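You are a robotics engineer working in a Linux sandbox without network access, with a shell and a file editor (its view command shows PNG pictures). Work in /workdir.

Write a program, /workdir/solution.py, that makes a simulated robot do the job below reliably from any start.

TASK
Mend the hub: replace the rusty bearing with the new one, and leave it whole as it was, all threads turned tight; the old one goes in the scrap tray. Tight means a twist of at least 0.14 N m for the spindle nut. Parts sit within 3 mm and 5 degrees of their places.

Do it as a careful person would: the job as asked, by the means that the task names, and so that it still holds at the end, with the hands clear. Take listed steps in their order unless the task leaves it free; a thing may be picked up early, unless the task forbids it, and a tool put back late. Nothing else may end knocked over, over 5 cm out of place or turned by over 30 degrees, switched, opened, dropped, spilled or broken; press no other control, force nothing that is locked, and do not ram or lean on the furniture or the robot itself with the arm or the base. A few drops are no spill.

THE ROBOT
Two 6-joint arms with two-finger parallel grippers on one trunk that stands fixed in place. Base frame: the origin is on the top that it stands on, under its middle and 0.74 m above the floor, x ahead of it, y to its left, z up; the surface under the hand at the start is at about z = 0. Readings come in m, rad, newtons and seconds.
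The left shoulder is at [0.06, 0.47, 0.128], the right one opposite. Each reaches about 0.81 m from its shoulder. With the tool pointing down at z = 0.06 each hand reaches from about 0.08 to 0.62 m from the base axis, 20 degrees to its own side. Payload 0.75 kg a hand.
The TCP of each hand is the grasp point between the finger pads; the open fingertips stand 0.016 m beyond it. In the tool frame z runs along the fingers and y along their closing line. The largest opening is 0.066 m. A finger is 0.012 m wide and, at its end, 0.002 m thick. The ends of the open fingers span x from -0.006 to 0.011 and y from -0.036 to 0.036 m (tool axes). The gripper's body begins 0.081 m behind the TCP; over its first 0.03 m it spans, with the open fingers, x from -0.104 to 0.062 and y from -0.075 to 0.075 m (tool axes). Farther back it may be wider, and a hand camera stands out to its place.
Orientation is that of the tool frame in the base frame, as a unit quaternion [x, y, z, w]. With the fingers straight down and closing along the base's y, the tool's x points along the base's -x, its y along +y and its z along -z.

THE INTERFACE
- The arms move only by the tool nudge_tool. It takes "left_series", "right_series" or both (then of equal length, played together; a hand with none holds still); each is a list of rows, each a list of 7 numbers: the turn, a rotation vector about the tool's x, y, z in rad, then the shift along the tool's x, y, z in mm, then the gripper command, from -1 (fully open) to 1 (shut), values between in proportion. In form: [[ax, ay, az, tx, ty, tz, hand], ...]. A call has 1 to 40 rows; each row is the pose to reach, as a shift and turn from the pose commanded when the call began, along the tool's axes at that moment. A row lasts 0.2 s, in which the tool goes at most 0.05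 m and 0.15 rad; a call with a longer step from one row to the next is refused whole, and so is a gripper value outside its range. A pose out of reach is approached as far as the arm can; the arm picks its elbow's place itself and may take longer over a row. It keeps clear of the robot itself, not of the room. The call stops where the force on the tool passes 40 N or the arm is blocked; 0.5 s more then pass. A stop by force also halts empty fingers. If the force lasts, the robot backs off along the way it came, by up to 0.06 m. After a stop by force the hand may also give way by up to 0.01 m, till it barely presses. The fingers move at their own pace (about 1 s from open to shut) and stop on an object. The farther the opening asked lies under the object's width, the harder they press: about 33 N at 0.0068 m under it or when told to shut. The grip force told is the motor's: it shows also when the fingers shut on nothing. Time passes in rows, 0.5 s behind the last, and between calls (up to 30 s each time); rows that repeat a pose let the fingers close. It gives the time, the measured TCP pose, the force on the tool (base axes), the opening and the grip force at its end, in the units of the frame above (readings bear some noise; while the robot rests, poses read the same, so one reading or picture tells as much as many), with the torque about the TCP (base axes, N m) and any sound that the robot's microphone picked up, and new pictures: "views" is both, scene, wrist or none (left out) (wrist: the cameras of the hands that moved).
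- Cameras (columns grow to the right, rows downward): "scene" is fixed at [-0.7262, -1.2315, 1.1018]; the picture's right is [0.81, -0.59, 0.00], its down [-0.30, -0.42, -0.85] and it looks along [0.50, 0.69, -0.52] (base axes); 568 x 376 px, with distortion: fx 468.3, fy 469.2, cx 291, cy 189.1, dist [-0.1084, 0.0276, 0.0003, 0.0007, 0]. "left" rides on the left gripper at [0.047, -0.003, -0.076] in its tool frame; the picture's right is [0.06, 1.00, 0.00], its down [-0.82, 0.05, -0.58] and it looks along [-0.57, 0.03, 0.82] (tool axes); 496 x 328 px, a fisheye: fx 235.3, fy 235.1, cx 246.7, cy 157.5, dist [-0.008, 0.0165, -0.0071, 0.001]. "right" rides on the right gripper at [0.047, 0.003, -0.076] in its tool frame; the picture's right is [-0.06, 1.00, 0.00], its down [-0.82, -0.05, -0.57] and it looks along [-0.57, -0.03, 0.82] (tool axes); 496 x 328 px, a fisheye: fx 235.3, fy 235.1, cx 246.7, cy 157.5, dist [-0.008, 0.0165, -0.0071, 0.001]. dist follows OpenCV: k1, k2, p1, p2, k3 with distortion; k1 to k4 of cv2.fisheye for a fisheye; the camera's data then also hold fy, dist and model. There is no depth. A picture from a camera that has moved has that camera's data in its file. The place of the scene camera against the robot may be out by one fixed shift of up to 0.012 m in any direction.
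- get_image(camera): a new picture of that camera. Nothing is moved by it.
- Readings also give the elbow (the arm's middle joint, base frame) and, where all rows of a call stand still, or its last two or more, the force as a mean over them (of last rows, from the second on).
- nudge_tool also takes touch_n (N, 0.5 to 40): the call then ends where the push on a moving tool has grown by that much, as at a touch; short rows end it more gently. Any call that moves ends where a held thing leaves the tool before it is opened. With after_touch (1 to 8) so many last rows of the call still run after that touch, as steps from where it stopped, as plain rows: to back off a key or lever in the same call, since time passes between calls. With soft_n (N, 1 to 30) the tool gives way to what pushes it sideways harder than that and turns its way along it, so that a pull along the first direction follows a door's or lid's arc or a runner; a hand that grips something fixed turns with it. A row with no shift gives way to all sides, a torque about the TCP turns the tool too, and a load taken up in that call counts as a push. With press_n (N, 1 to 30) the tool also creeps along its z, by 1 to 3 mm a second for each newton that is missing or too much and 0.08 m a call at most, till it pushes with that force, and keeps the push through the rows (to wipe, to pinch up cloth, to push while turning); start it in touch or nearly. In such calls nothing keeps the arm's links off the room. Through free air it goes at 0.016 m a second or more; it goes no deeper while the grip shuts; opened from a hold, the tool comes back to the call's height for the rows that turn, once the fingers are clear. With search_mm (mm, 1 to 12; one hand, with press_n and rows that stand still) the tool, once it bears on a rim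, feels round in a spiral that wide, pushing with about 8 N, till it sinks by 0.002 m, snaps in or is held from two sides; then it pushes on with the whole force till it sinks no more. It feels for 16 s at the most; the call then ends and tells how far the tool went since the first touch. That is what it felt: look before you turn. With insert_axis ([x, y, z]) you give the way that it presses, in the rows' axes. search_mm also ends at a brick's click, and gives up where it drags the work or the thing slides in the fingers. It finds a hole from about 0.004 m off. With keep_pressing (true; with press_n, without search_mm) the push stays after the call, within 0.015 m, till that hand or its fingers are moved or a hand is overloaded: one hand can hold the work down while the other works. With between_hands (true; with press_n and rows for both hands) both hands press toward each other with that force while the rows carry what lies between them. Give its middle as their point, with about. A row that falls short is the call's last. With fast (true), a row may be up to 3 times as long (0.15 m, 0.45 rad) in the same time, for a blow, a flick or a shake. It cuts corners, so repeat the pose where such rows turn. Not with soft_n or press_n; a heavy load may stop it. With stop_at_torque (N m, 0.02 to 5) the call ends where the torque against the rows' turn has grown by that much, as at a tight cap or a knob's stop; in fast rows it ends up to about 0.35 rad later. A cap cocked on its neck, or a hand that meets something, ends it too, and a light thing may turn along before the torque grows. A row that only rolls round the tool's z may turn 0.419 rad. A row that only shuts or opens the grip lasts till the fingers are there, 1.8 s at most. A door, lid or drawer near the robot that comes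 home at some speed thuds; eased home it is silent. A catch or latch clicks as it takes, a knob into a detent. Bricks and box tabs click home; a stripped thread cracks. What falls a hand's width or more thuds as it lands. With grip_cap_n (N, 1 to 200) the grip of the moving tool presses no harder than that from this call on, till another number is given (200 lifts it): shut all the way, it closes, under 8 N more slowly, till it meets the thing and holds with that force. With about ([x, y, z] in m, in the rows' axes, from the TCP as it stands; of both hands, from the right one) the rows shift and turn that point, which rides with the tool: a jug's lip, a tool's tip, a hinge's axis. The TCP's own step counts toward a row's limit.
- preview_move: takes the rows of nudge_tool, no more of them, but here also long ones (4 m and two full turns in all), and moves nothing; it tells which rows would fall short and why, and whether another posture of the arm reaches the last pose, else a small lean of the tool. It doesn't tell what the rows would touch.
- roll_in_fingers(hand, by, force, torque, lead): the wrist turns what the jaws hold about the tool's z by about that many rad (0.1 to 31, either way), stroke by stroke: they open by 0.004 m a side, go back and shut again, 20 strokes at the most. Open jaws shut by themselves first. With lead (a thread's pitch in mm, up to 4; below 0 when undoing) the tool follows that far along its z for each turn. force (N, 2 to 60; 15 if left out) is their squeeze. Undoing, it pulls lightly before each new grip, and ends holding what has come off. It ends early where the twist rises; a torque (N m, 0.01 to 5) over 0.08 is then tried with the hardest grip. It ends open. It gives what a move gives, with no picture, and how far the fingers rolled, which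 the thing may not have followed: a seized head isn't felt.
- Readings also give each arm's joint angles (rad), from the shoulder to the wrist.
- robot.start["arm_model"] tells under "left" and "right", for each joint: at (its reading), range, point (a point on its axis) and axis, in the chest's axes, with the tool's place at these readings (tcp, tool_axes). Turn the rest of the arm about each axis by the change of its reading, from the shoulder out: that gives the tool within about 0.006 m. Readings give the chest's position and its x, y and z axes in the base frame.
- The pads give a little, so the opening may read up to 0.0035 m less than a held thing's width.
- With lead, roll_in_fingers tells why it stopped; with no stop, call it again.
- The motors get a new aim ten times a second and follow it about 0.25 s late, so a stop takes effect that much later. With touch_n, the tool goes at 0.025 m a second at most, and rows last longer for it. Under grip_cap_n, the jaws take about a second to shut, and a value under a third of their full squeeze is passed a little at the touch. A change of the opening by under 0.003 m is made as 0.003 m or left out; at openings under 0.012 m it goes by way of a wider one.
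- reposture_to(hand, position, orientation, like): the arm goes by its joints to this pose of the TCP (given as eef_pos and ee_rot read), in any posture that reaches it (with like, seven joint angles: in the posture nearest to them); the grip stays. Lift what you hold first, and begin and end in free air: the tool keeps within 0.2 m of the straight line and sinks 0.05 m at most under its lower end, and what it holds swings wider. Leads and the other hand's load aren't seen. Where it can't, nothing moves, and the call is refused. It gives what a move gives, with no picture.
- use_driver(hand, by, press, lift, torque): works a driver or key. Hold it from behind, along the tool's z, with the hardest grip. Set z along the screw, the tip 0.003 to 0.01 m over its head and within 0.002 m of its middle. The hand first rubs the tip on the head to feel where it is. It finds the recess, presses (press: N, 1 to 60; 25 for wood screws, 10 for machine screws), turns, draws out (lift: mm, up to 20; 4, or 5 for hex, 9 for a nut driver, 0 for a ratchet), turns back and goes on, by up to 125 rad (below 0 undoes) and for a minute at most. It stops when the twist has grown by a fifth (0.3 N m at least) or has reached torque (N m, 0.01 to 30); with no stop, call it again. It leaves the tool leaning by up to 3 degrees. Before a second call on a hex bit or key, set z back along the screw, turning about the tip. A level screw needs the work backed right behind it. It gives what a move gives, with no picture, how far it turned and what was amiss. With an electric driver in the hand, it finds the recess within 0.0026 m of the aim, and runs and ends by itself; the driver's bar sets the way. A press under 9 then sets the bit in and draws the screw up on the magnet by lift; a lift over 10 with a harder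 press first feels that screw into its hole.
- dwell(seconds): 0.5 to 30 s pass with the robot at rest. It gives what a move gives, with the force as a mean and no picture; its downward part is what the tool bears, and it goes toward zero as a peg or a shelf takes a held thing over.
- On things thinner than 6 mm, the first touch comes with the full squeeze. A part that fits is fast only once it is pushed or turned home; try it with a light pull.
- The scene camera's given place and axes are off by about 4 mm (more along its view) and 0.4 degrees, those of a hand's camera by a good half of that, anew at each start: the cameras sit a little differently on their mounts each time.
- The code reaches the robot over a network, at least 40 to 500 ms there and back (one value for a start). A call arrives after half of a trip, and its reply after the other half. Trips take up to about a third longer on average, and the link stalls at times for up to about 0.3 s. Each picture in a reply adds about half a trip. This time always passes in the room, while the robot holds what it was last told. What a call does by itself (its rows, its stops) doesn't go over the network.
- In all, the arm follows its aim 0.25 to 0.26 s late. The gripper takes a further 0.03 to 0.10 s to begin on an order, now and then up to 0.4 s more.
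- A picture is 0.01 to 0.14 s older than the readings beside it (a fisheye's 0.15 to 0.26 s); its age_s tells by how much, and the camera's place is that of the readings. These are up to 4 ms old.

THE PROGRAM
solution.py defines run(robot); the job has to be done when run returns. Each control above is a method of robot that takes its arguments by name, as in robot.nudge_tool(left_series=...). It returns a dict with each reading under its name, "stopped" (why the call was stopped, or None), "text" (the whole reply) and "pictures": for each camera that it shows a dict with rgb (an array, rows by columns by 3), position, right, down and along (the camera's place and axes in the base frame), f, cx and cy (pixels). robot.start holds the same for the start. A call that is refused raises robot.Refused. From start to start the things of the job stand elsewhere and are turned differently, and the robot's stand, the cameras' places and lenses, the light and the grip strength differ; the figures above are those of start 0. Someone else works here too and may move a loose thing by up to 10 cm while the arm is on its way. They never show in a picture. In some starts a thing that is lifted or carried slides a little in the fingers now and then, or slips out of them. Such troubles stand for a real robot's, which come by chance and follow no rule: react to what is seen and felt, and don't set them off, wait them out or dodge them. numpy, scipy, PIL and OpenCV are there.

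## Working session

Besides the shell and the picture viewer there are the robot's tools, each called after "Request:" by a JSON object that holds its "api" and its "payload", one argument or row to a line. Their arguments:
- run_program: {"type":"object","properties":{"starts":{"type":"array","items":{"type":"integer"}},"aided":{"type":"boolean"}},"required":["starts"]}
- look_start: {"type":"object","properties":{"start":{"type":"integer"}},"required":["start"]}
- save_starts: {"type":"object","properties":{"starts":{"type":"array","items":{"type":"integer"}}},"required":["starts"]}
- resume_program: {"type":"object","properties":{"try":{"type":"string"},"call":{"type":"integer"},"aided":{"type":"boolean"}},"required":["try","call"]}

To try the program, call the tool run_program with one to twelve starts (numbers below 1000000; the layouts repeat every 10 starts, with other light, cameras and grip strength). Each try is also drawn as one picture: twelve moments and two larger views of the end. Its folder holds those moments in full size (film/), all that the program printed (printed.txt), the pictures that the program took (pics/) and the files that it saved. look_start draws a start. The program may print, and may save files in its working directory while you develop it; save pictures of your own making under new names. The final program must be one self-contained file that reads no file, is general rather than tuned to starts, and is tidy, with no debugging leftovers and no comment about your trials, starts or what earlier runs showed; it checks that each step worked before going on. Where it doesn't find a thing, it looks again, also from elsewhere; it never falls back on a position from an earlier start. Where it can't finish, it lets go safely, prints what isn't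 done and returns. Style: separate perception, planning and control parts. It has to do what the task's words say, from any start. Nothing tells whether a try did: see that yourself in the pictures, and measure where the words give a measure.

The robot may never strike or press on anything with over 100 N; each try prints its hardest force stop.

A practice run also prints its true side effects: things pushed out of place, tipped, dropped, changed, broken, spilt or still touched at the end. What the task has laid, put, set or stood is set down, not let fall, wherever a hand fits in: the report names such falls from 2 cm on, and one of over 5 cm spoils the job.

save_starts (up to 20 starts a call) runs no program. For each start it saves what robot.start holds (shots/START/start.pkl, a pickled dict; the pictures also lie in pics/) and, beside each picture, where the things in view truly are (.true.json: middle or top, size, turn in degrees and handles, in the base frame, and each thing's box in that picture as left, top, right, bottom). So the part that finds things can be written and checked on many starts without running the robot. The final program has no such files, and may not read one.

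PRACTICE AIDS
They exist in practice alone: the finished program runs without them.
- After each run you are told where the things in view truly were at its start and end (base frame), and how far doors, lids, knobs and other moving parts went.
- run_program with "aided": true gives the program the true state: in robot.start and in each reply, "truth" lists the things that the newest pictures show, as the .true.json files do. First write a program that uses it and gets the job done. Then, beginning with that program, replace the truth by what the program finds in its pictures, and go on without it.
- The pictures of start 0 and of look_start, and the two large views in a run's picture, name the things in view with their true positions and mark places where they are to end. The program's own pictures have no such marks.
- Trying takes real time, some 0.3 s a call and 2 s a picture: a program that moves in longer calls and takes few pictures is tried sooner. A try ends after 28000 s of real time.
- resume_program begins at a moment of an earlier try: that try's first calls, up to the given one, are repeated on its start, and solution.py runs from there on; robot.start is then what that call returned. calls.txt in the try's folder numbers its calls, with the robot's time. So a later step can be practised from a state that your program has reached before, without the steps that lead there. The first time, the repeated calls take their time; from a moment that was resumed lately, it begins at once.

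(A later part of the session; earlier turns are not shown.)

```bash
cd /workdir && cat src/13_find.py src/20_plan.py
```

```text
def fit(view, shape, guess, radius, depth, lean=0.01):
    """The best pose of a shape within radius of a guess and within depth of its height."""
    spread = np.r_[[2 * radius] * 2, max(depth, 0.0005) / 2, lean, lean, 0.2]
    rough = [pose for spin in np.arange(0, shape.period or 0.1, 0.13)
             for pose in search(view, shape, replace(guess, axes=guess.axes @ turn(spin * UP)), radius, depth)]
    return best_of(refine(view, shape, pose, spread, Pose(guess.place, pose.axes))
                   for pose in sorted(rough, key=lambda pose: -pose.score)[:4])


def fit_leaning(view, base, tip, guess, radius, depth, lean):
    """A tall thing by its base and then by its tip, which shows how it leans."""
    low, high = base.points[:, 2].mean(), tip.points[:, 2].mean()
    foot = fit(view, base, guess, radius, depth, min(lean, 0.04))
    head = fit(view, tip, foot, 0.003 + (high - low) * lean, 0.0)
    axes = turn_between(foot.axes[:, 2], unit(head.along(high) - foot.along(low))) @ foot.axes
    return Pose(foot.along(low) - low * axes[:, 2], axes)


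def fit_hub(view, guess, radius, depth, lean=0.03, spin=np.pi / 4, capped=False):
    """The hub by its flange and its top, which may be the cap; then by its studs as well."""
    base, top, tubes = HUB_RINGS[:2], HUB_RINGS[2:], HUB_TUBES
    if capped:
        lift = CAP.seat - HUB.seat
        top = [(points + lift * UP, tangents) for points, tangents in CAP_RINGS]
        tubes = [(0.0, 0.026, FLANGE_TOP, 0.072), (0.0, 0.0215, 0.0, 0.028 + lift)]
    flange, tip, rims, whole = (Shape.of(*outlines, tubes=tubes) for outlines in
                                (base, top, [*base, *top], [*base, *top, *stud_outlines()]))
    spread = np.r_[[0.004] * 3, min(lean, 0.06), min(lean, 0.06), 0.1]
    poses = [fit(view, rims, guess, radius, depth, min(lean, 0.04))]
    if lean > 0.04:
        poses.append(fit_leaning(view, flange, tip, guess, radius, depth, lean))
        poses.append(fit_leaning(view, flange, tip, poses[-1], 0.004, 0.004, 0.06))
    return best_of(refine(view, whole, refine(view, whole, best_spin(view, whole, pose, spin), spread), spread)
                   for pose in poses)


def fit_part(view, part, guess, radius, depth, lean=0.02):
    """A part near a guess. Only where it stands upright is it tried at every spin."""
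    if part is HUB:
        return fit_hub(view, guess, radius, depth)
    return fit(view, part.shape if guess.tilt < 1 else replace(part.shape, period=0.0), guess, radius, depth, lean)


def fit_twice(views, part, guesses, radius, depth):
    """The pose of a part that two views agree on best. Parallax between them and a wrong colour count against it."""
    fits = sorted((fit_part(views[0], part, guess, radius, depth, 0.04) for guess in guesses), key=part.merit)
    shape, base = replace(part.shape, period=0.0), unit(views[1].camera.place - views[0].camera.place)
    agreed = []
    for first in fits[-24:]:
        second = fit(views[1], shape, first, 0.003, 0.002, 0.04)
        parallax = abs((part.middle(second) - part.middle(first)) @ base)
        doubt = 50 * max(parallax - 0.002, 0.0) + 1.2 * max(off_colour(views[0], part, first) - 0.12, 0.0)
        agreed.append(replace(first, score=np.sqrt(first.score * second.score) - doubt))
    return max(agreed, key=part.merit)


def fit_held(view, part, guess, hand):
    """A part in the fingers of a hand: near a guess, unless it is seen much better slid or tipped."""
    shape, middle = replace(part.shape, period=0.0), part.middle(guess)
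    fits = [(0.0, fit(view, shape, guess, 0.004, 0.003, 0.02))]
    for angle in np.arange(-4, 5) * 0.2 if fits[0][1].score < SURE else []:
        spin = turn(angle * hand.axes[:, 1])
        pose = fit(view, shape, Pose(middle + spin @ (guess.place - middle), spin @ guess.axes), 0.007, 0.009, 0.03)
        _, y, z = part.middle(hand.local(pose))
        if abs(y) < 0.002 and z < FINGER_REACH + part.extent(pose.tilt):
            fits.append((0.08 + 0.2 * abs(angle), pose))
    return max(fits, key=lambda entry: entry[1].score - entry[0])[1]


def fit_fixture(view, guess, radius, depth, lean):
    """The bare fixture, by its plate and the spindle's tip."""
    rough = fit_leaning(view, BARE_PLATE, SPINDLE_TIP, guess, radius, depth, lean)
    return refine(view, FIXTURE, rough, np.r_[[0.004] * 3, 0.03, 0.03, 0.1])


def blobs(mask, least):
    """The cells of each patch of a mask that has some size, the largest first."""
    count, labels, stats, _ = cv2.connectedComponentsWithStats(mask.astype(np.uint8))
    order = sorted(range(1, count), key=lambda k: -stats[k, cv2.CC_STAT_AREA])
    return [np.argwhere(labels == k) for k in order if stats[k, cv2.CC_STAT_AREA] >= least]


def find_capped_hub(view):
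    """The hub under the red patch that looks most like it."""
    red = (view.chroma[..., 0] > 0.55) & (view.chroma[..., 1] < 0.4 * view.chroma[..., 0]) & (view.usable > 0)
    places = [view.on_level(cells.mean(axis=0)[::-1], CAP.seat + 0.025) for cells in blobs(red, 150)[:3]]
    return best_of(fit_hub(view, Pose(at_height(place, HUB.seat)), 0.02, 0.015, 0.2, capped=True) for place in places)


def off_colour(view, part, pose):
    """How far the colour at a pose is from that of a part."""
    pixels = view.project(pose.apply(circle(0.8 * part.radius, part.height / 2)[0]))
    colours = sample(view.tint, pixels)[sample(view.usable, pixels) > 0.99]
    return norm(np.minimum(np.median(colours, axis=0), RED[0]) - part.colour) if part.colour and len(colours) else 0.0


def oddness(view, z):
    """For each cell, from 0 to 1, how unlike bare wood it looks at a height."""
    shade = cv2.medianBlur(np.clip(view.bright, 0, 255).astype(np.uint8), 51)
    odd = np.maximum(np.linalg.norm(view.tint, axis=2) / 0.2, np.abs(np.log((view.bright + 5) / (shade + 5.0))) / 0.5)
    return sample((np.minimum(odd, 1) * view.usable).astype(np.float32), view.project(GRID + z * UP))


def peaks(values, least, allowed):
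    """The places where a map is higher than all round, the highest first."""
    cells = np.argwhere((values >= cv2.dilate(values, np.ones((7, 7)))) & (values > least) & allowed)
    return [GRID[tuple(cell)] for cell in sorted(cells, key=lambda cell: -values[tuple(cell)])]


def find_upright(views, part, allowed):
    """The poses in which some view shows a part standing on the bench, the likeliest first."""
    poses, found, size = [], [], part.radius / CELL
    for view in views:
        odd = oddness(view, part.height / 2)
        patches = cv2.GaussianBlur(odd, (0, 0), 0.6 * size) - cv2.GaussianBlur(odd, (0, 0), 1.8 * size)
        poses += [fit_part(view, part, Pose(place), 0.012, 0.012, 0.01) for place in peaks(patches, 0.08, allowed)[:8]]
    for pose in sorted(poses, key=lambda pose: -pose.score):
        if pose.score > 0.3 and all(apart(pose.place, other.place) > 0.03 for other in found):
            found.append(Pose(at_height(pose.place, 0.0), turn(pose.yaw * UP), pose.score))
    return found


def looks_of(view):
    """The colour of each cell just above the bench, and whether it is seen."""
    pixels = view.project(GRID + 0.01 * UP)
    return sample(np.dstack([view.chroma, 0.5 * np.log(view.bright + 6)]), pixels), sample(view.usable, pixels) > 0.99


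def find_changes(earlier, views, part, allowed):
    """Where something of a part's size has appeared since the earlier looks from the same places."""
    change = seen = np.zeros(GRID.shape[:2])
    for (old, was_seen), view in zip(earlier, views):
        new, usable = looks_of(view)
        usable &= was_seen
        new -= np.median((new - old)[usable], axis=0)
        beyond = np.maximum(new - cv2.dilate(old, np.ones((3, 3))), cv2.erode(old, np.ones((3, 3))) - new)
        change = change + usable * np.clip(beyond.max(axis=2) / 0.15, 0, 1) * oddness(view, 0.01)
        seen = seen + usable
    return peaks(cv2.GaussianBlur(change / np.maximum(seen, 1.5), (0, 0), 0.6 * part.radius / CELL), 0.08, allowed)


def find_tray(views):
    """The yellow tray's pose, with the share of its area that was seen as its score."""
    seen = yellow = np.zeros(GRID.shape[:2])
    for view in views:
        pixels = view.project(GRID + TRAY_HEIGHT * 0.8 * UP)
        usable, colour = sample(view.usable, pixels) > 0.99, sample(view.tint, pixels)
        seen, yellow = seen + usable, yellow + usable * (colour[..., 1] > 0.35) * (np.abs(colour[..., 0]) < 0.2)
    patches = blobs(closed(yellow > 0.45 * seen + 0.01, 0.01), 0.15 * TRAY_SIZE.prod() / CELL ** 2)
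    if not patches:
        return Pose(np.zeros(3))
    middle, size, angle = cv2.minAreaRect(GRID[tuple(patches[0].T)][:, :2].astype(np.float32))
    yaw = np.radians(angle) + (size[0] < size[1]) * np.pi / 2
    return Pose(np.r_[middle, 0.0], turn(yaw * UP), float(np.prod(size) / TRAY_SIZE.prod()))


def free_wood(views, axis):
    """The cells that most views show as bare wood; round the hub, which hides them, one is enough."""
    seen = wood = np.zeros(GRID.shape[:2])
    for view in views:
        pixels = view.project(GRID)
        usable, colour = sample(view.usable, pixels) > 0.99, sample(view.tint, pixels)
        seen, wood = seen + usable, wood + usable * (np.abs(colour) < [0.12, 0.16]).all(axis=2)
    free = ~closed(wood <= 0.6 * seen * ~cells_round(axis, ROUND_FIXTURE), 0.01)
    for cells in blobs(~free, 1):
        free[tuple(cells.T)] = len(cells) * CELL ** 2 < 0.003
    return free


def closed(mask, radius):
    size = 2 * round(radius / CELL) + 1
    disc = cv2.getStructuringElement(cv2.MORPH_ELLIPSE, (size, size))
    return cv2.morphologyEx(mask.astype(np.uint8), cv2.MORPH_CLOSE, disc) > 0


def cells_round(place, radius):
    return np.linalg.norm((GRID - place)[..., :2], axis=2) < radius


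# ---------------------------------------------------------------- planning

TALL = 0.28
MAST = np.zeros(3)
MAST_RADIUS = 0.04
STUD_YAW = 1.4
STUD_LEAN = 0.49
STUD_OPENING = 0.024
PAD = np.array([FINGER_MIDDLE, 0.0, 0.007])
HUB_HIGH = SPINDLE_TOP + 0.016
HUB_LOW = 0.07
LEAN_RANGE = -0.75, 0.6
ROLLS = np.radians(np.arange(-135, 136, 15))
ASKEW = 0.15
ASIDE = 0.022


def hand_points(opening):
    """Points in the tool frame that outline the fingers, their rail, the cameras and the wrist."""
    half = [[FINGER_MIDDLE, opening / 2 + 0.003, FINGER_REACH], [0.062, 0.015, -0.07]]
    half += [[x * width, opening / 2 + out, z] for x in (-1, 1) for width, out, z in
             ((0.014, 0.015, -0.01), (0.028, 0.028, -0.045))]
    half += [[x, y, -0.075] for x in (-0.03, 0.0, 0.03) for y in (0.025, 0.05, 0.075)]
    half += [[x, y, -0.085] for x in (-0.104, -0.085, -0.065, -0.045) for y in (0.0, 0.024)]
    half += [[-0.104, y, -0.115] for y in (0.0, 0.024)]
    half += [[x, 0.035, z] for x in (-0.035, 0.035) for z in (-0.13, -0.17, -0.21)]
    return np.vstack([half, np.array(half) * [1, -1, 1]])


def grasp_over(foot, tips, yaw):
    """The hand with its fingers down round an axis, their tips at some height over its foot."""
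    axes = hand_axes(yaw)
    return Pose(foot + (tips + FINGER_REACH) * UP - FINGER_MIDDLE * axes[:, 0], axes)


def grasp_round(part, pose, yaw, lean):
    """The hand with its fingertips just past the middle of a part."""
    axes = hand_axes(yaw, lean)
    past = part.height / 2 - part.grip + 0.003 * np.sin(pose.tilt)
    return Pose(part.middle(pose) + axes @ [-FINGER_MIDDLE, 0.0, past - FINGER_REACH], axes)


def steadied(pose):
    """A pose without the small tilt that the camera lends an upright thing."""
    return Pose(pose.place, turn(pose.yaw * UP), pose.score) if pose.tilt < ASKEW else pose


def squared(part, pose, yaw):
    """The nearest yaw at which the jaws meet a part squarely: across its axis, or on its flats."""
    if np.sin(pose.tilt) > ASKEW:
        return yaw + wrap(bearing_of(pose.axes[:, 2]) - yaw, np.pi)
    return yaw + wrap(pose.yaw - np.pi / 2 - yaw, part.shape.period) if part.shape.period else yaw


@dataclass
class Load:
    """A part in the fingers, with its pose in the tool frame."""
    part: Part
    pose: Pose

    @property
    def lean(self):
        """How the hand has to lean for the part to stand upright."""
        return float(np.arctan2(self.pose.axes[0, 2], -self.pose.axes[2, 2]))

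    def hand_over(self, place, yaw, tilt=0.0):
        """The hand that holds the part with its lowest point at a place, as upright as it can or at a tilt."""
        axes = hand_axes(yaw, np.clip(self.lean * (abs(self.lean) > 0.05) + tilt, *LEAN_RANGE))
        middle = place + self.part.extent(Pose(place, axes).carry(self.pose).tilt) * UP
        return Pose(middle - axes @ self.part.middle(self.pose), axes)


def leaning(arm, place):
    """The hand leaning out to its own side, where its camera looks straight down."""
    return Pose(np.asarray(place, float), hand_axes(arm.outward * STUD_YAW, STUD_LEAN))


def stud_near(hub, angle):
    """The heading of that stud of a hub which lies nearest to a heading."""
    return angle + wrap(hub.yaw - angle, np.pi / 2)


def stud_grasp(arm, hub, angle):
    """The left hand on the stud near a heading, or the right hand on the stud opposite."""
    stud = hub.apply(arm.outward * STUD_CIRCLE * heading(stud_near(hub, angle) - hub.yaw) + HUB.grip * UP)
    return leaning(arm, stud - leaning(arm, stud).axes @ PAD)


def posts_of(part, pose):
    """The room that a part takes, as upright posts."""
    if part is not HUB:
        return [(part.middle(pose), part.radius + 0.005, max(part.span(pose)[1], 0.02))]
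    studs = [pose.apply(STUD_CIRCLE * heading(k * np.pi / 2)) for k in range(4)]
    return [(place, radius, pose.place[2] + height) for place, radius, height in
            [(pose.place, HUB.radius + 0.003, FLANGE_TOP), (pose.place, 0.03, HUB.height),
             *((stud, 0.009, STUD_TOP) for stud in studs)]]


def tray_cells(tray, margin=0.0):
    return (np.abs((GRID - tray.place) @ tray.axes)[..., :2] < TRAY_SIZE / 2 + margin).all(axis=2)


def distance_to(cells):
    return CELL * cv2.distanceTransform((~cells).astype(np.uint8), cv2.DIST_L2, 5)


def shortfall(value, wanted):
    return np.maximum(wanted - value, 0.0)


@dataclass
class HubPlan:
    """Where the hub waits, the heading near which the left hand takes a stud, and how awkward that is."""
    spot: np.ndarray
    angle: float
    cost: float


class Bench:
    """What is known of the bench: the spindle's foot, the bare wood, the tray, and where the parts are."""

    def __init__(self):
        self.axis = self.free = self.tray = self.hub_plan = None
        self.places, self.bad_spots, self.misses = {}, [], []

    def seat(self, part):
        return Pose(self.axis + part.seat * UP)

    def on_bench(self, part):
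        return part in self.places and part.span(self.places[part])[0] < 0.02

    def in_tray(self, part):
        offset = self.tray.local(self.places[part]).place
        return self.on_bench(part) and (np.abs(offset[:2]) < TRAY_SIZE / 2 - 0.012).all()

    def in_line(self, pose):
        return pose.tilt < ASKEW and apart(pose.place, self.axis) < 0.005

    def in_seat(self, part, pose):
        return self.in_line(pose) and abs(pose.place[2] - part.seat) < 0.005

    def threaded(self, part):
        """Whether a part is upright round the spindle."""
        return part in self.places and self.in_line(self.places[part])

    def seated(self, part):
        return part in self.places and self.in_seat(part, self.places[part])

    def miss(self, part):
        """Note that a part was not where it seemed to be."""
        if part in self.places:
            self.misses.append((part, part.middle(self.places[part])))

    def belief(self, part, pose, last):
        """How likely a find is: more so where the part was last, unless it has been missed there."""
        misses = sum(other is part and norm(place - part.middle(pose)) < 0.008 for other, place in self.misses)
        stayed = last is not None and norm(part.middle(pose) - part.middle(last)) < 0.006 + 0.1 * part.radius
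        return part.merit(pose) + (-0.12 * misses if misses else 0.08 * stayed)

    def set_hub(self, place):
        """Note where the hub stands. The outer bearing rides in it, unless it lies on the bench."""
        self.places[HUB] = replace(self.places[HUB], place=place)
        if not self.on_bench(OUTER):
            self.places[OUTER] = Pose(place + (OUTER.seat - HUB.seat) * UP)

    def top(self):
        """The height of the highest thing on the spindle."""
        return max([SPINDLE_TOP] + [part.span(pose)[1] for part, pose in self.places.items()])

    def open_to(self, part):
        """The cells where a part may have come to lie: on or by the wood, the tray and the fixture."""
        cells = (distance_to(self.free) < 0.03) | tray_cells(self.tray) | cells_round(self.axis, ROUND_FIXTURE)
        cells &= ~cells_round(self.axis, 0.03) & ~cells_round(MAST, MAST_RADIUS + 0.01)
        for other in filter(self.on_bench, self.places):
            cells &= ~cells_round(other.middle(self.places[other]), min(other.radius, 0.03)) | (other is part)
        return cells

    def small_posts(self):
        """The room that the spindle's stack and the small parts on the bench take."""
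        parked = [part for part in self.places if self.on_bench(part) and part is not HUB]
        return [(self.axis, CAP.radius, CAP.seat + CAP.height),
                *(post for part in parked for post in posts_of(part, self.places[part]))]

    def planner(self, without=(), posts=()):
        taken = [post for part, pose in self.places.items() if part not in without for post in posts_of(part, pose)]
        return Planner(self, [*taken, *posts])

    def hub_parking(self, arms, without=(), angles=None):
        stack = [part for part in self.places if part is HUB or not self.on_bench(part)]
        return self.planner([*stack, *without]).hub_parking(arms, self.places[HUB], angles)

    def parking(self, arms, part):
        """A spot for a small part that leaves room for the hub."""
        kept = [] if self.on_bench(HUB) else [(self.hub_plan.spot, HUB.radius + 0.01, HUB.height)]
        return self.planner(posts=kept).parking(arms, part)


class Planner:
    """Finds room on the bench for parts and hands. Posts are (place, radius, height)."""

    LEVELS = np.array([0.001, 0.015, 0.036, 0.05, 0.075, 0.101, 0.115, 0.15, TALL + 0.005])

    def __init__(self, bench, posts):
        axis, tray = bench.axis, bench.tray
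        low = cells_round(axis, ROUND_FIXTURE) | tray_cells(tray, 0.03)
        heights = np.where(bench.free, 0.0, np.where(low, 0.013, TALL))
        heights[tray_cells(tray)] = TRAY_HEIGHT
        heights[tray_cells(tray, -0.012)] = TRAY_FLOOR
        fixed = [(MAST, MAST_RADIUS, 2 * TALL), (axis, 0.025, RUSTY.seat), (axis, 0.012, SPINDLE_TOP)]
        for place, radius, height in fixed + posts:
            heights = np.maximum(heights, height * cells_round(place, radius))
        self.axis = axis
        self.distances = np.array([distance_to(heights >= level) - distance_to(heights < level)
                                   for level in self.LEVELS])
        usable = np.all([self.distances[0] > 0.025, *(~cells_round(spot, 0.025) for spot in bench.bad_spots)], axis=0)
        self.spots = GRID[::2, ::2][usable[::2, ::2]]

    def room(self, points):
        """How far each point is from the nearest thing that stands higher than it."""
        cells = np.round((points - GRID[0, 0])[..., :2] / CELL).astype(int)
        cells = np.clip(cells, 0, np.array(GRID.shape[:2]) - 1)
        level = np.maximum(np.searchsorted(self.LEVELS, points[..., 2] - 0.005) - 1, 0)
        return self.distances[level, cells[..., 0], cells[..., 1]]

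    def hand_room(self, pose, opening, shifts=np.zeros((1, 3))):
        return self.room(pose.apply(hand_points(opening)) + shifts[:, None]).min(axis=1)

    def awkwardness(self, arm, hand, opening):
        """How much room a hand lacks, and a little for a wrist that is far from mid roll."""
        lacks = shortfall(self.room(hand.apply(hand_points(opening))), 0.035)
        roll = abs(wrap(hand_yaw(hand.axes) - arm.chain.facing(hand.place)))
        return lacks.max() + lacks.mean() + 0.003 * roll + 0.1 * shortfall(-roll, -2.6)

    def roomiest(self, arm, place, hand_at, opening):
        """Of the hand's poses over a place at all yaws, the one with the most room."""
        return min((hand_at(arm.chain.facing(place) + roll) for roll in ROLLS),
                   key=lambda hand: self.awkwardness(arm, hand, opening))

    def viewpoints(self, arm, place):
        """Two poses side by side a little above a place, as low and as upright as there is room for; or none."""
        for lean, above in product((0.0, 0.55), (0.025, 0.05, 0.09)):
            all_axes = [hand_axes(arm.chain.facing(place) + roll, lean) for roll in ROLLS]
            pairs = [[Pose(place + above * UP + axes @ [0.0, aside, -FINGER_REACH], axes) for aside in (-ASIDE, ASIDE)]
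                     for axes in all_axes]
            pairs = [pair for pair in pairs if min(self.hand_room(hand, FULL_OPENING)[0] for hand in pair) >= 0.01]
            if pairs:
                return min(pairs, key=lambda pair: sum(self.awkwardness(arm, hand, FULL_OPENING) for hand in pair))
        return []

    def grasp(self, arm, part, pose, opening, failed):
        """The yaw and lean at which to take a part: along its axis if there is room, and not as it has failed."""
        choices = []
        for roll in ROLLS:
            yaw = squared(part, pose, arm.chain.facing(pose.place) + roll)
            along = np.arctan2(pose.axes[:, 2] @ heading(yaw), pose.axes[2, 2]) * (pose.tilt > ASKEW)
            for lean in (np.clip(along, *LEAN_RANGE), 0.0, -0.35, 0.3, *LEAN_RANGE):
                hand = grasp_round(part, pose, yaw, lean)
                cost = self.awkwardness(arm, hand, opening) + 0.02 * abs(lean - along) + 0.015 * (lean != along)
                cost += sum(0.05 * shortfall(norm(turn_vector(hand.axes @ axes.T)), 0.6) for axes in failed)
                choices.append((cost, yaw, lean))
        return min(choices)[1:]

    def detour(self, arm, start, end):
        """A pose halfway between two others, set aside if the hand needs room on the way."""
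        middle = arm.chain.between(start, end, 2)[0]
        across = heading(bearing_of(end.place - start.place) + np.pi / 2)

        def cost(aside):
            via = middle.shifted(aside * across)
            way = arm.chain.between(start, via, 5) + arm.chain.between(via, end, 5)
            room = [self.hand_room(pose, FULL_OPENING)[0] for pose in way]
            return shortfall(np.array(room), 0.03).sum() + 0.05 * abs(aside)

        return middle.shifted(min((0.0, 0.03, -0.03, 0.06, -0.06), key=cost) * across)

    def parking(self, arms, part):
        """A free spot near the spindle where these arms reach a small part."""
        hands = [grasp_over(np.zeros(3), part.grip, yaw) for yaw in np.arange(-np.pi, np.pi, np.pi / 6)]
        room = np.max([self.hand_room(hand, FULL_OPENING, self.spots) for hand in hands], axis=0)
        lacks = 2 * shortfall(self.room(self.spots), part.radius + 0.03) + shortfall(room, 0.03)
        for arm in arms:
            out = np.linalg.norm((self.spots - arm.chain.shoulder)[:, :2], axis=1)
            lacks += shortfall(out, 0.2) + shortfall(-out, -0.47 if len(arms) == 1 else -0.53)
        return self.spots[np.argmin(10 * lacks + np.linalg.norm(self.spots - self.axis, axis=1))]

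    def hub_parking(self, arms, hub, angles):
        """A free spot that both hands reach with the hub, and which studs they take, unless that is given."""
        choices = []
        for angle in angles or (np.pi / 2 - 0.25, np.pi / 2 + 0.25):
            lacks = (shortfall(self.room(self.spots), 0.055)
                     + shortfall(self.room(self.spots + 0.022 * UP), HUB.radius + 0.02))
            strain = np.zeros(len(self.spots))
            for arm in arms:
                hand = stud_grasp(arm, replace(hub, place=np.zeros(3)), angle)
                wrist = hand.along(-WRIST_BEHIND) + HUB_LOW * UP
                reach = np.linalg.norm(self.spots + wrist - arm.chain.shoulder, axis=1)
                lacks += shortfall(self.hand_room(hand, STUD_OPENING, self.spots), 0.02) + shortfall(-reach, -0.57)
                strain = np.maximum(strain, reach)
            cost = 30 * lacks + strain + 8 * shortfall(-strain, -0.525) + np.linalg.norm(self.spots - self.axis, axis=1)
            choices.append(HubPlan(self.spots[cost.argmin()], angle, cost.min()))
        return min(choices, key=lambda plan: plan.cost)
```

```bash
cd /workdir && cat src/30_arm.py src/40_hand.py
```

```text
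# ----------------------------------------------------------------- control

JOINTS = [0, 1, 3, 4, 5, 6]


class Trouble(Exception):
    """A step did not work."""


def leans(hand):
    return bool(hand.axes[2, 2] > -0.96)


class Chain:
    """The kinematics of one arm."""

    def __init__(self, model, chest):
        self.zero = np.array(model["at"])[JOINTS]
        self.points = chest.apply(np.array(model["point"])[JOINTS])
        axes = np.array(model["axis"])[JOINTS] @ chest.axes.T
        self.axes = axes / np.linalg.norm(axes, axis=1, keepdims=True)
        self.tool = chest.carry(Pose(np.array(model["tcp"]),
                                     Rotation.from_matrix(np.transpose(model["tool_axes"])).as_matrix()))
        self.shoulder = self.points[1]

    def forward(self, angles):
        """The tool's pose and its Jacobian."""
        link, points, axes = Pose(np.zeros(3)), [], []
        for point, axis, angle in zip(self.points, self.axes, angles - self.zero):
            points.append(link.apply(point))
            axes.append(link.axes @ axis)
            spin = turn(axis * angle)
            link = link.carry(Pose(point - spin @ point, spin))
        tool = link.carry(self.tool)
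        return tool, np.vstack([np.cross(axes, tool.place - points).T, np.transpose(axes)])

    def inverse(self, pose, angles):
        for _ in range(40):
            tool, jacobian = self.forward(angles)
            error = np.r_[pose.place - tool.place, turn_vector(pose.axes @ tool.axes.T)]
            if norm(error) < 1e-6:
                break
            step = np.linalg.solve(jacobian.T @ jacobian + 1e-6 * np.eye(6), jacobian.T @ error)
            angles = angles + step * min(1.0, 0.3 / np.abs(step).max())
        return angles

    def facing(self, place):
        """The heading from the shoulder to a place: there the wrist is at mid roll."""
        return bearing_of(place - self.shoulder)

    def unwound(self, pose):
        facing = self.facing(pose.along(-WRIST_BEHIND))
        return facing + wrap(hand_yaw(pose.axes) - facing)

    def rows_needed(self, start, end, step):
        spin = self.unwound(end) - self.unwound(start)
        lean = norm(turn_vector(end.axes @ (turn(spin * UP) @ start.axes).T))
        return int(np.ceil(max(norm(end.place - start.place) / step, np.hypot(spin, lean) / 0.11, 1)))

    def between(self, start, end, count):
        """Poses on the straight way from start to end, the wrist rolling within its range."""
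        spin = self.unwound(end) - self.unwound(start)
        lean = turn_vector(turn(-spin * UP) @ end.axes @ start.axes.T)
        return [Pose(start.place + t * (end.place - start.place), turn(t * spin * UP) @ turn(t * lean) @ start.axes)
                for t in np.arange(1, count + 1) / count]


class Arm:
    """One arm. Its joints stick within a band round their command, which it leads them by."""

    def __init__(self, robot, side):
        self.robot, self.side = robot, side
        self.outward = 1 if side == "left" else -1
        start = robot.start
        self.chain = Chain(start["arm_model"][side],
                           Pose(np.array(start["chest position"]), np.transpose(start["chest axes"])))
        self.errors = {}
        self.edge = np.full(6, 0.5)
        self.jaw = -1.0
        self.heard = ""
        self.read(start)
        self.anchor()
        picture = start["pictures"][side]
        self.mount = calibrate_mount(picture, self.reading.local(camera_of(picture)), self.opening)

    def read(self, reply):
        self.stopped = reply.get("stopped")
        self.heard += " ".join(line for line in reply.get("text", "").splitlines() if line.startswith("heard"))
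        self.reading = Pose(np.array(reply[self.side + "_eef_pos"], float),
                            Rotation.from_quat(reply[self.side + "_ee_rot"]).as_matrix())
        angles = np.array(reply[self.side + "_joint angles"], float)[JOINTS]
        self.angles = self.chain.inverse(self.reading, angles)
        self.opening = reply[self.side + "_gripper_width"]
        self.force = np.array(reply[self.side + "_contact_force"], float)
        self.torque = np.array(reply[self.side + "_torque"], float)

    def _error(self, pose):
        """What puts a reading right, as learnt with the hand upright or leaning like this."""
        tilt, shift = self.errors.get(leans(pose), self.errors.get(not leans(pose), np.zeros((2, 3))))
        return turn(turn(self.chain.facing(pose.place) * UP) @ tilt), shift

    @property
    def pose(self):
        """Where the hand truly is, as far as that is known."""
        tilt, shift = self._error(self.reading)
        return Pose(self.reading.place + shift, tilt @ self.reading.axes)

    def levelled(self, upright):
        """Where an upright thing stands that the camera saw leaning."""
        fix = turn_between(upright.axes[:, 2], UP)
        return Pose(self.pose.place + fix @ (upright.place - self.pose.place), fix @ upright.axes, upright.score)

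    def calibrate(self, upright, place):
        """Learn the hand's errors from how its camera saw an upright thing at a known place."""
        tilt, shift = self._error(self.reading)
        tilt = turn_vector(turn_between(upright.axes[:, 2], UP) @ tilt)
        shift = shift + place - self.levelled(upright).place
        self.errors[leans(self.reading)] = turn(-self.chain.facing(self.reading.place) * UP) @ tilt, shift
        self.anchor()

    def _led(self, angles):
        """The command that holds the joints at these angles, each at its edge of the band."""
        reach = apart(self.chain.forward(angles)[0].along(-WRIST_BEHIND), self.chain.shoulder)
        width = np.array([2, 8 + 66 * reach, 11, 2.5, 6, 2]) * 1e-3
        middle = np.array([0, -3 - 42 * reach, 3, 8, -4, 0]) * 1e-3
        return self.chain.forward(angles + middle + (self.edge - 0.5) * width)[0]

    def anchor(self):
        """Take the hand to stand free where it is read."""
        self.planned = self.angles
        self.command = self._led(self.angles)
        self.aim = self.pose

    def ends_of_way(self, goal):
        """The planned pose and the goal, both as they would be read."""
        self.aim = goal
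        tilt, shift = self._error(goal)
        return self.chain.forward(self.planned)[0], Pose(goal.place - shift, tilt.T @ goal.axes)

    def commands_along(self, poses):
        commands, angles = [], self.planned
        for pose in poses:
            angles = self.chain.inverse(pose, angles)
            moving = np.abs(angles - self.planned) > 0.0012
            self.edge = np.where(moving, angles > self.planned, self.edge)
            self.planned = np.where(moving, angles, self.planned)
            commands.append(self._led(self.planned))
        return commands

    def rows_for(self, commands):
        steps = [self.command.local(command) for command in commands]
        self.command = commands[-1]
        return [[*turn_vector(step.axes).tolist(), *(1000 * step.place).tolist(), self.jaw] for step in steps]

    def call(self, rows, **options):
        return send({self: rows}, **options)

    def lead(self, goal, step=0.03):
        """Carry the command on to a goal, whether or not the hand has followed so far."""
        return lead_together({self: goal}, step)

    def move(self, goal, step=0.03):
        self.anchor()
        if not self.lead(goal, step):
            raise Trouble(f"the {self.side} arm was stopped on its way: {self.stopped}")

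    def settle(self, goal, within=0.0008, step=0.03):
        """Move till the hand is read at the goal. Stuck joints slip in jumps, so each new try has a run-up."""
        self.move(goal, step)
        for _ in range(4):
            off = goal.local(self.pose)
            if norm(off.place * [1, 1, 0.5]) < within and norm(turn_vector(off.axes)) < 12 * within:
                break
            self.anchor()
            commands, nearer = [], self.chain.between(self.pose, goal, 4)[2 if norm(off.place) < 0.003 else 3]
            for pose in (nearer.shifted(0.012 * UP), nearer):
                ends = self.ends_of_way(pose)
                commands += self.commands_along(self.chain.between(*ends, max(self.chain.rows_needed(*ends, step), 3)))
                commands.append(commands[-1])
            if not play({self: commands[:-1]}):
                raise Trouble(f"the {self.side} arm was stopped: {self.stopped}")
        if norm(self.pose.place - goal.place) > 0.006 + 2 * within:
            raise Trouble(f"the {self.side} hand does not get to its place")

    def ease(self):
        """Take the strain off a hand that bears on something."""
        ease_together([self])

    def set_jaws(self, opening):
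        self.jaw = float(np.clip(1 - 2 * opening / FULL_OPENING, -1, 1))

    def jaws(self, opening):
        self.set_jaws(opening)
        self.call([[0.0] * 6 + [self.jaw]] * 2)

    def lower(self, z, step=0.004):
        """Go straight down to a height; True if the hand comes to bear on something before."""
        return lower_together([self], self.aim.place[2] - z, step)

    def roll(self, angle, pace=0.4, **options):
        """Turn the wrist alone, anticlockwise from above; False if it was stopped."""
        steps = int(np.ceil(abs(angle) / pace))
        for first in range(0, steps, 36):
            count = min(steps - first, 36)
            rows = [[0.0, 0.0, -angle * min(k, count) / steps, 0.0, 0.0, 0.0, self.jaw] for k in range(1, count + 3)]
            if not self.call(rows, **options):
                return False
        self.edge[5] = angle > 0
        self.anchor()
        return True

    def look(self):
        picture = self.robot.get_image(camera=self.side)["pictures"][self.side]
        view = View(picture, self.pose.carry(self.mount))
        for outline in finger_outlines(self.opening):
            view.hide(self.pose.apply(outline))
        return view


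def send(rows, **options):
    """One call with rows for one arm or both; False if it was stopped or refused."""
    arms = list(rows)
    robot = arms[0].robot
    try:
        reply = robot.nudge_tool(**{arm.side + "_series": rows[arm] for arm in arms}, **options)
    except robot.Refused as refusal:
        reply = {**robot.dwell(seconds=0.5), "stopped": str(refusal)}
    for arm in arms:
        arm.read(reply)
        if arm.stopped:
            arm.edge = np.full(6, 0.5)
            arm.anchor()
    return not reply["stopped"]


def play(commands):
    """Send equally long lists of commands to the arms; False if they were stopped."""
    if any(norm(poses[0].place - arm.command.place) > 0.04 for arm, poses in commands.items()):
        commands = {arm: arm.chain.between(arm.command, poses[0], 2) + poses[1:] for arm, poses in commands.items()}
    for first in range(0, len(next(iter(commands.values()))), 38):
        rows = {arm: arm.rows_for(poses[first:first + 38]) for arm, poses in commands.items()}
        if not send({arm: series + series[-1:] * 2 for arm, series in rows.items()}):
            return False
    return True


def lead_through(stages, step):
    """Carry the commands of the arms on through one set of goals after the other."""
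    commands = {arm: [] for arm in stages[0]}
    for goals in stages:
        ways = {arm: arm.ends_of_way(goal) for arm, goal in goals.items()}
        count = max(arm.chain.rows_needed(*ends, step) for arm, ends in ways.items())
        for arm, ends in ways.items():
            commands[arm] += arm.commands_along(arm.chain.between(*ends, count))
    return play(commands)


def lead_together(goals, step):
    return lead_through([goals], step)


def ease_together(arms):
    commands = {}
    for arm in arms:
        arm.edge, arm.planned, arm.aim = np.full(6, 0.5), arm.angles, arm.pose
        commands[arm] = arm.chain.between(arm.command, arm._led(arm.angles), 4)
    play(commands)


def lower_together(arms, depth, step):
    """Go down by a depth in steps; True as soon as the hands lag and the force has grown."""
    least_lag = least_force = np.inf
    for _ in range(int(np.ceil(depth / step))):
        if not lead_together({arm: arm.aim.shifted(-step * UP) for arm in arms}, 0.003):
            return True
        lag = np.mean([arm.pose.place[2] - arm.aim.place[2] for arm in arms])
        force = np.mean([arm.force[2] for arm in arms])
        if force - least_force > 3.5 and lag - least_lag > 0.003 or force > max(least_force + 5.5, 11.5):
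            return True
        least_lag, least_force = min(least_lag + 0.0004, lag), min(least_force + 0.5, force)
    return False


class Hand(Arm):
    """An arm at work on the bench, and the small part in its fingers."""

    def __init__(self, robot, side, bench):
        super().__init__(robot, side)
        self.bench = bench
        self.partner = self.load = None
        self.failed = []

    def over_spindle(self, tips):
        return grasp_over(self.bench.axis, tips, self.chain.facing(self.bench.axis))

    def travel(self, goal, within=0.0008):
        """Up, across above all that stands on the spindle, and down to a goal."""
        start = self.pose
        if apart(goal.place, start.place) > 0.04 or norm(turn_vector(goal.axes @ start.axes.T)) > 0.3:
            if self.partner.pose.place[2] < 0.28:
                stand_by(self.partner)
            hang = max(FINGER_REACH, start.place[2] - self.load_height() if self.load else 0.0)
            start, end = (Pose(at_height(pose.place, max(pose.place[2], self.bench.top() + hang + 0.018)), pose.axes)
                          for pose in (start, goal))
            for pose in (start, self.bench.planner().detour(self, start, end), end):
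                self.move(pose)
                self.check_hold()
        self.settle(goal, within)
        self.check_hold()

    def holds(self):
        return self.load is not None and self.opening > max(self.load.part.width - 0.006, SPINDLE_WIDTH + 0.002)

    def check_hold(self):
        if self.load and not self.holds():
            raise Trouble(f"the {self.load.part.name} slipped from the fingers")

    def load_height(self):
        return self.load.part.span(self.pose.carry(self.load.pose))[0]

    def grip(self, part, pose):
        self.jaws(0.0)
        if not -0.003 < self.opening - part.width < max(0.005, 2 * part.radius - part.width + 0.002):
            self.bench.miss(part)
            raise Trouble(f"the fingers do not find the {part.name}")
        held = self.pose.local(steadied(pose))
        self.load, self.heard = Load(part, held.shifted(part.middle(held) * [0, -1, 0])), ""

    def gauge(self):
        """Look how the part lies in the fingers, in which it may have slid or tipped."""
        self.check_hold()
        seen = fit_held(self.look(), self.load.part, self.pose.carry(self.load.pose), self.pose)
        if seen.score > SEEN:
            self.load.pose = self.pose.local(seen)

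    def reach_seat(self, part):
        """Bring the open fingers round a part that sits in its place on the spindle."""
        if part is WASHER:
            self.set_jaws(2 * part.radius + 0.003)
            self.travel(self.over_spindle(HUB.seat + HUB.height + 0.006))
            self.lower(part.seat + FINGER_REACH - 0.008, 0.003)
            self.ease()
        else:
            self.set_jaws(FULL_OPENING)
            self.travel(self.over_spindle(part.seat + part.height + 0.006))
            self.settle(self.over_spindle(part.seat + part.grip), step=0.01)
        return self.bench.seat(part)

    def reach_for(self, part):
        """Bring the open fingers round a loose part, looking at it twice on the way."""
        pose, opening = self.bench.places[part], min(2 * part.radius + 0.018, FULL_OPENING)
        yaw, lean = self.bench.planner(without=[part]).grasp(self, part, pose, opening, self.failed)
        self.failed.append(hand_axes(yaw, lean))
        self.set_jaws(FULL_OPENING)
        for above, radius in ((0.045, 0.025 if self.bench.on_bench(part) else 0.008), (0.01, 0.005)):
            rise = 2 * part.extent(pose.tilt) - part.grip + above
            self.travel(grasp_round(part, pose, yaw, lean).shifted(rise * UP), 0.002)
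            pose = fit_part(self.look(), part, steadied(pose), radius, 0.003 + 0.4 * radius)
            if pose.score < SEEN:
                self.bench.miss(part)
                raise Trouble(f"the {part.name} is not where it was")
            yaw = squared(part, pose, yaw)
            self.set_jaws(opening)
        goal = grasp_round(part, steadied(pose), yaw, lean)
        if part is not WASHER or pose.tilt > ASKEW:
            self.settle(goal, step=0.01)
            return pose
        self.settle(goal.shifted(0.008 * UP), step=0.01)
        if self.lower(goal.place[2] - 0.012, 0.003):
            self.ease()
            return Pose(at_height(pose.place, self.pose.place[2] - FINGER_REACH))
        self.settle(goal, step=0.01)
        return pose

    def take(self, part):
        """Grip a part where it is, and draw it up and off."""
        if part is NUT and self.bench.threaded(NUT):
            unscrew(self)
        else:
            self.grip(part, self.reach_seat(part) if self.bench.seated(part) else self.reach_for(part))
        self.draw_up()
        self.failed, self.bench.misses = [], []

    def comes_free(self):
        """Pull lightly on what the hand holds; True if it follows."""
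        start = self.pose.place[2]
        for _ in range(5):
            self.lead(self.aim.shifted(0.004 * UP), 0.004)
            if self.pose.place[2] > start + 0.003:
                return True
            if self.force[2] < -19:
                break
        self.ease()
        return False

    def draw_up(self):
        """Lift the load straight up; on the spindle, by small steps till it gives and then past the tip."""
        part, start, rise = self.load.part, self.pose, 0.02
        if apart(start.place, self.bench.axis) < 0.03:
            self.anchor()
            while self.pose.place[2] < start.place[2] + 0.012:
                moved = self.lead(self.aim.shifted(0.004 * UP), 0.004)
                self.check_hold()
                if not moved or self.aim.place[2] > start.place[2] + 0.06:
                    raise Trouble(f"the {part.name} does not come up")
            rise = max(SPINDLE_TOP + 0.01 - self.load_height(), 0.0)
        self.move(Pose(at_height(start.place, self.pose.place[2] + rise), start.axes), 0.008)
        self.gauge()
        self.bench.places.pop(part, None)

    def let_go(self, spare=0.016):
        part = self.load.part
        self.ease()
        self.bench.places[part] = steadied(self.pose.carry(self.load.pose))
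        self.load = None
        self.jaws(self.opening + spare)
        self.move(self.pose.shifted((max(part.height, part.width) - part.grip + 0.012) * UP), 0.01)

    def set_down(self, spot):
        part = self.load.part
        goal = self.bench.planner().roomiest(self, spot, partial(self.load.hand_over, spot), self.opening + 0.016)
        self.travel(goal.shifted(0.018 * UP), 0.002)
        borne = self.lower(goal.place[2] - 0.022)
        self.check_hold()
        if not borne or self.load_height() > spot[2] + 0.011:
            self.bench.bad_spots.append(spot)
            raise Trouble(f"the {part.name} does not come to stand")
        self.let_go()
        self.bench.places[part] = part.lying(self.bench.places[part])

    def park(self, *others):
        """Set the load down where this hand and others can take it."""
        self.set_down(self.bench.parking([self, *others], self.load.part))

    def bring_over(self, height, yaw=None):
        """Hold the load over the spindle with its foot at a height."""
        foot = self.bench.axis + height * UP
        yaw = self.chain.facing(foot) if yaw is None else yaw
        self.travel(self.load.hand_over(foot, yaw), 0.002)
        self.gauge()
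        self.settle(self.load.hand_over(foot, yaw), 0.0006)

    def slide_down(self, height, beyond=0.012):
        """Lower the load along the spindle till its foot is at a height, feeling past what catches it."""
        part = self.load.part
        for _ in range(3):
            self.lower(self.aim.place[2] - (self.load_height() - height) - beyond, 0.003)
            self.check_hold()
            if self.load_height() > height + 0.003 and part is not WASHER:
                down = self.reading.axes.T @ -UP
                self.call([[0.0] * 6 + [self.jaw]] * 3, press_n=8, search_mm=3, insert_axis=down.tolist())
                self.anchor()
            if self.load_height() < height + 0.003:
                return
        raise Trouble(f"the {part.name} does not go down the spindle")

    def clear(self):
        """Leave the work. What the fingers still hold is parked if it comes free; True if it was."""
        self.ease()
        if self.holds() and self.comes_free():
            self.draw_up()
            self.park()
            return True
        if self.load and apart(self.pose.place, self.bench.axis) < 0.015:
            self.bench.places[self.load.part] = self.bench.seat(self.load.part)
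        self.load = None
        if self.jaw > 0 and self.opening > 0.004:
            self.jaws(self.opening + 0.006)
        if self.pose.place[2] < 0.17:
            self.move(Pose(at_height(self.pose.place, 0.17), self.pose.axes), 0.01)
        return False

    def give_up(self):
        """Lower a load till something bears it, and open."""
        if self.holds():
            self.ease()
            self.lower(0.0)
            self.let_go(0.008)


def stand_by(*hands):
    """Up and out to the side, where a hand is in nobody's way."""
    for hand in hands:
        hand.anchor()
    low = {hand: Pose(at_height(hand.pose.place, 0.2), hand.pose.axes) for hand in hands if hand.pose.place[2] < 0.19}
    if low:
        lead_together(low, 0.03)
    for hand in hands:
        if not hand.load:
            hand.set_jaws(FULL_OPENING)
    lead_together({hand: leaning(hand, [0.2, hand.outward * 0.33, 0.32]) for hand in hands}, 0.03)
```

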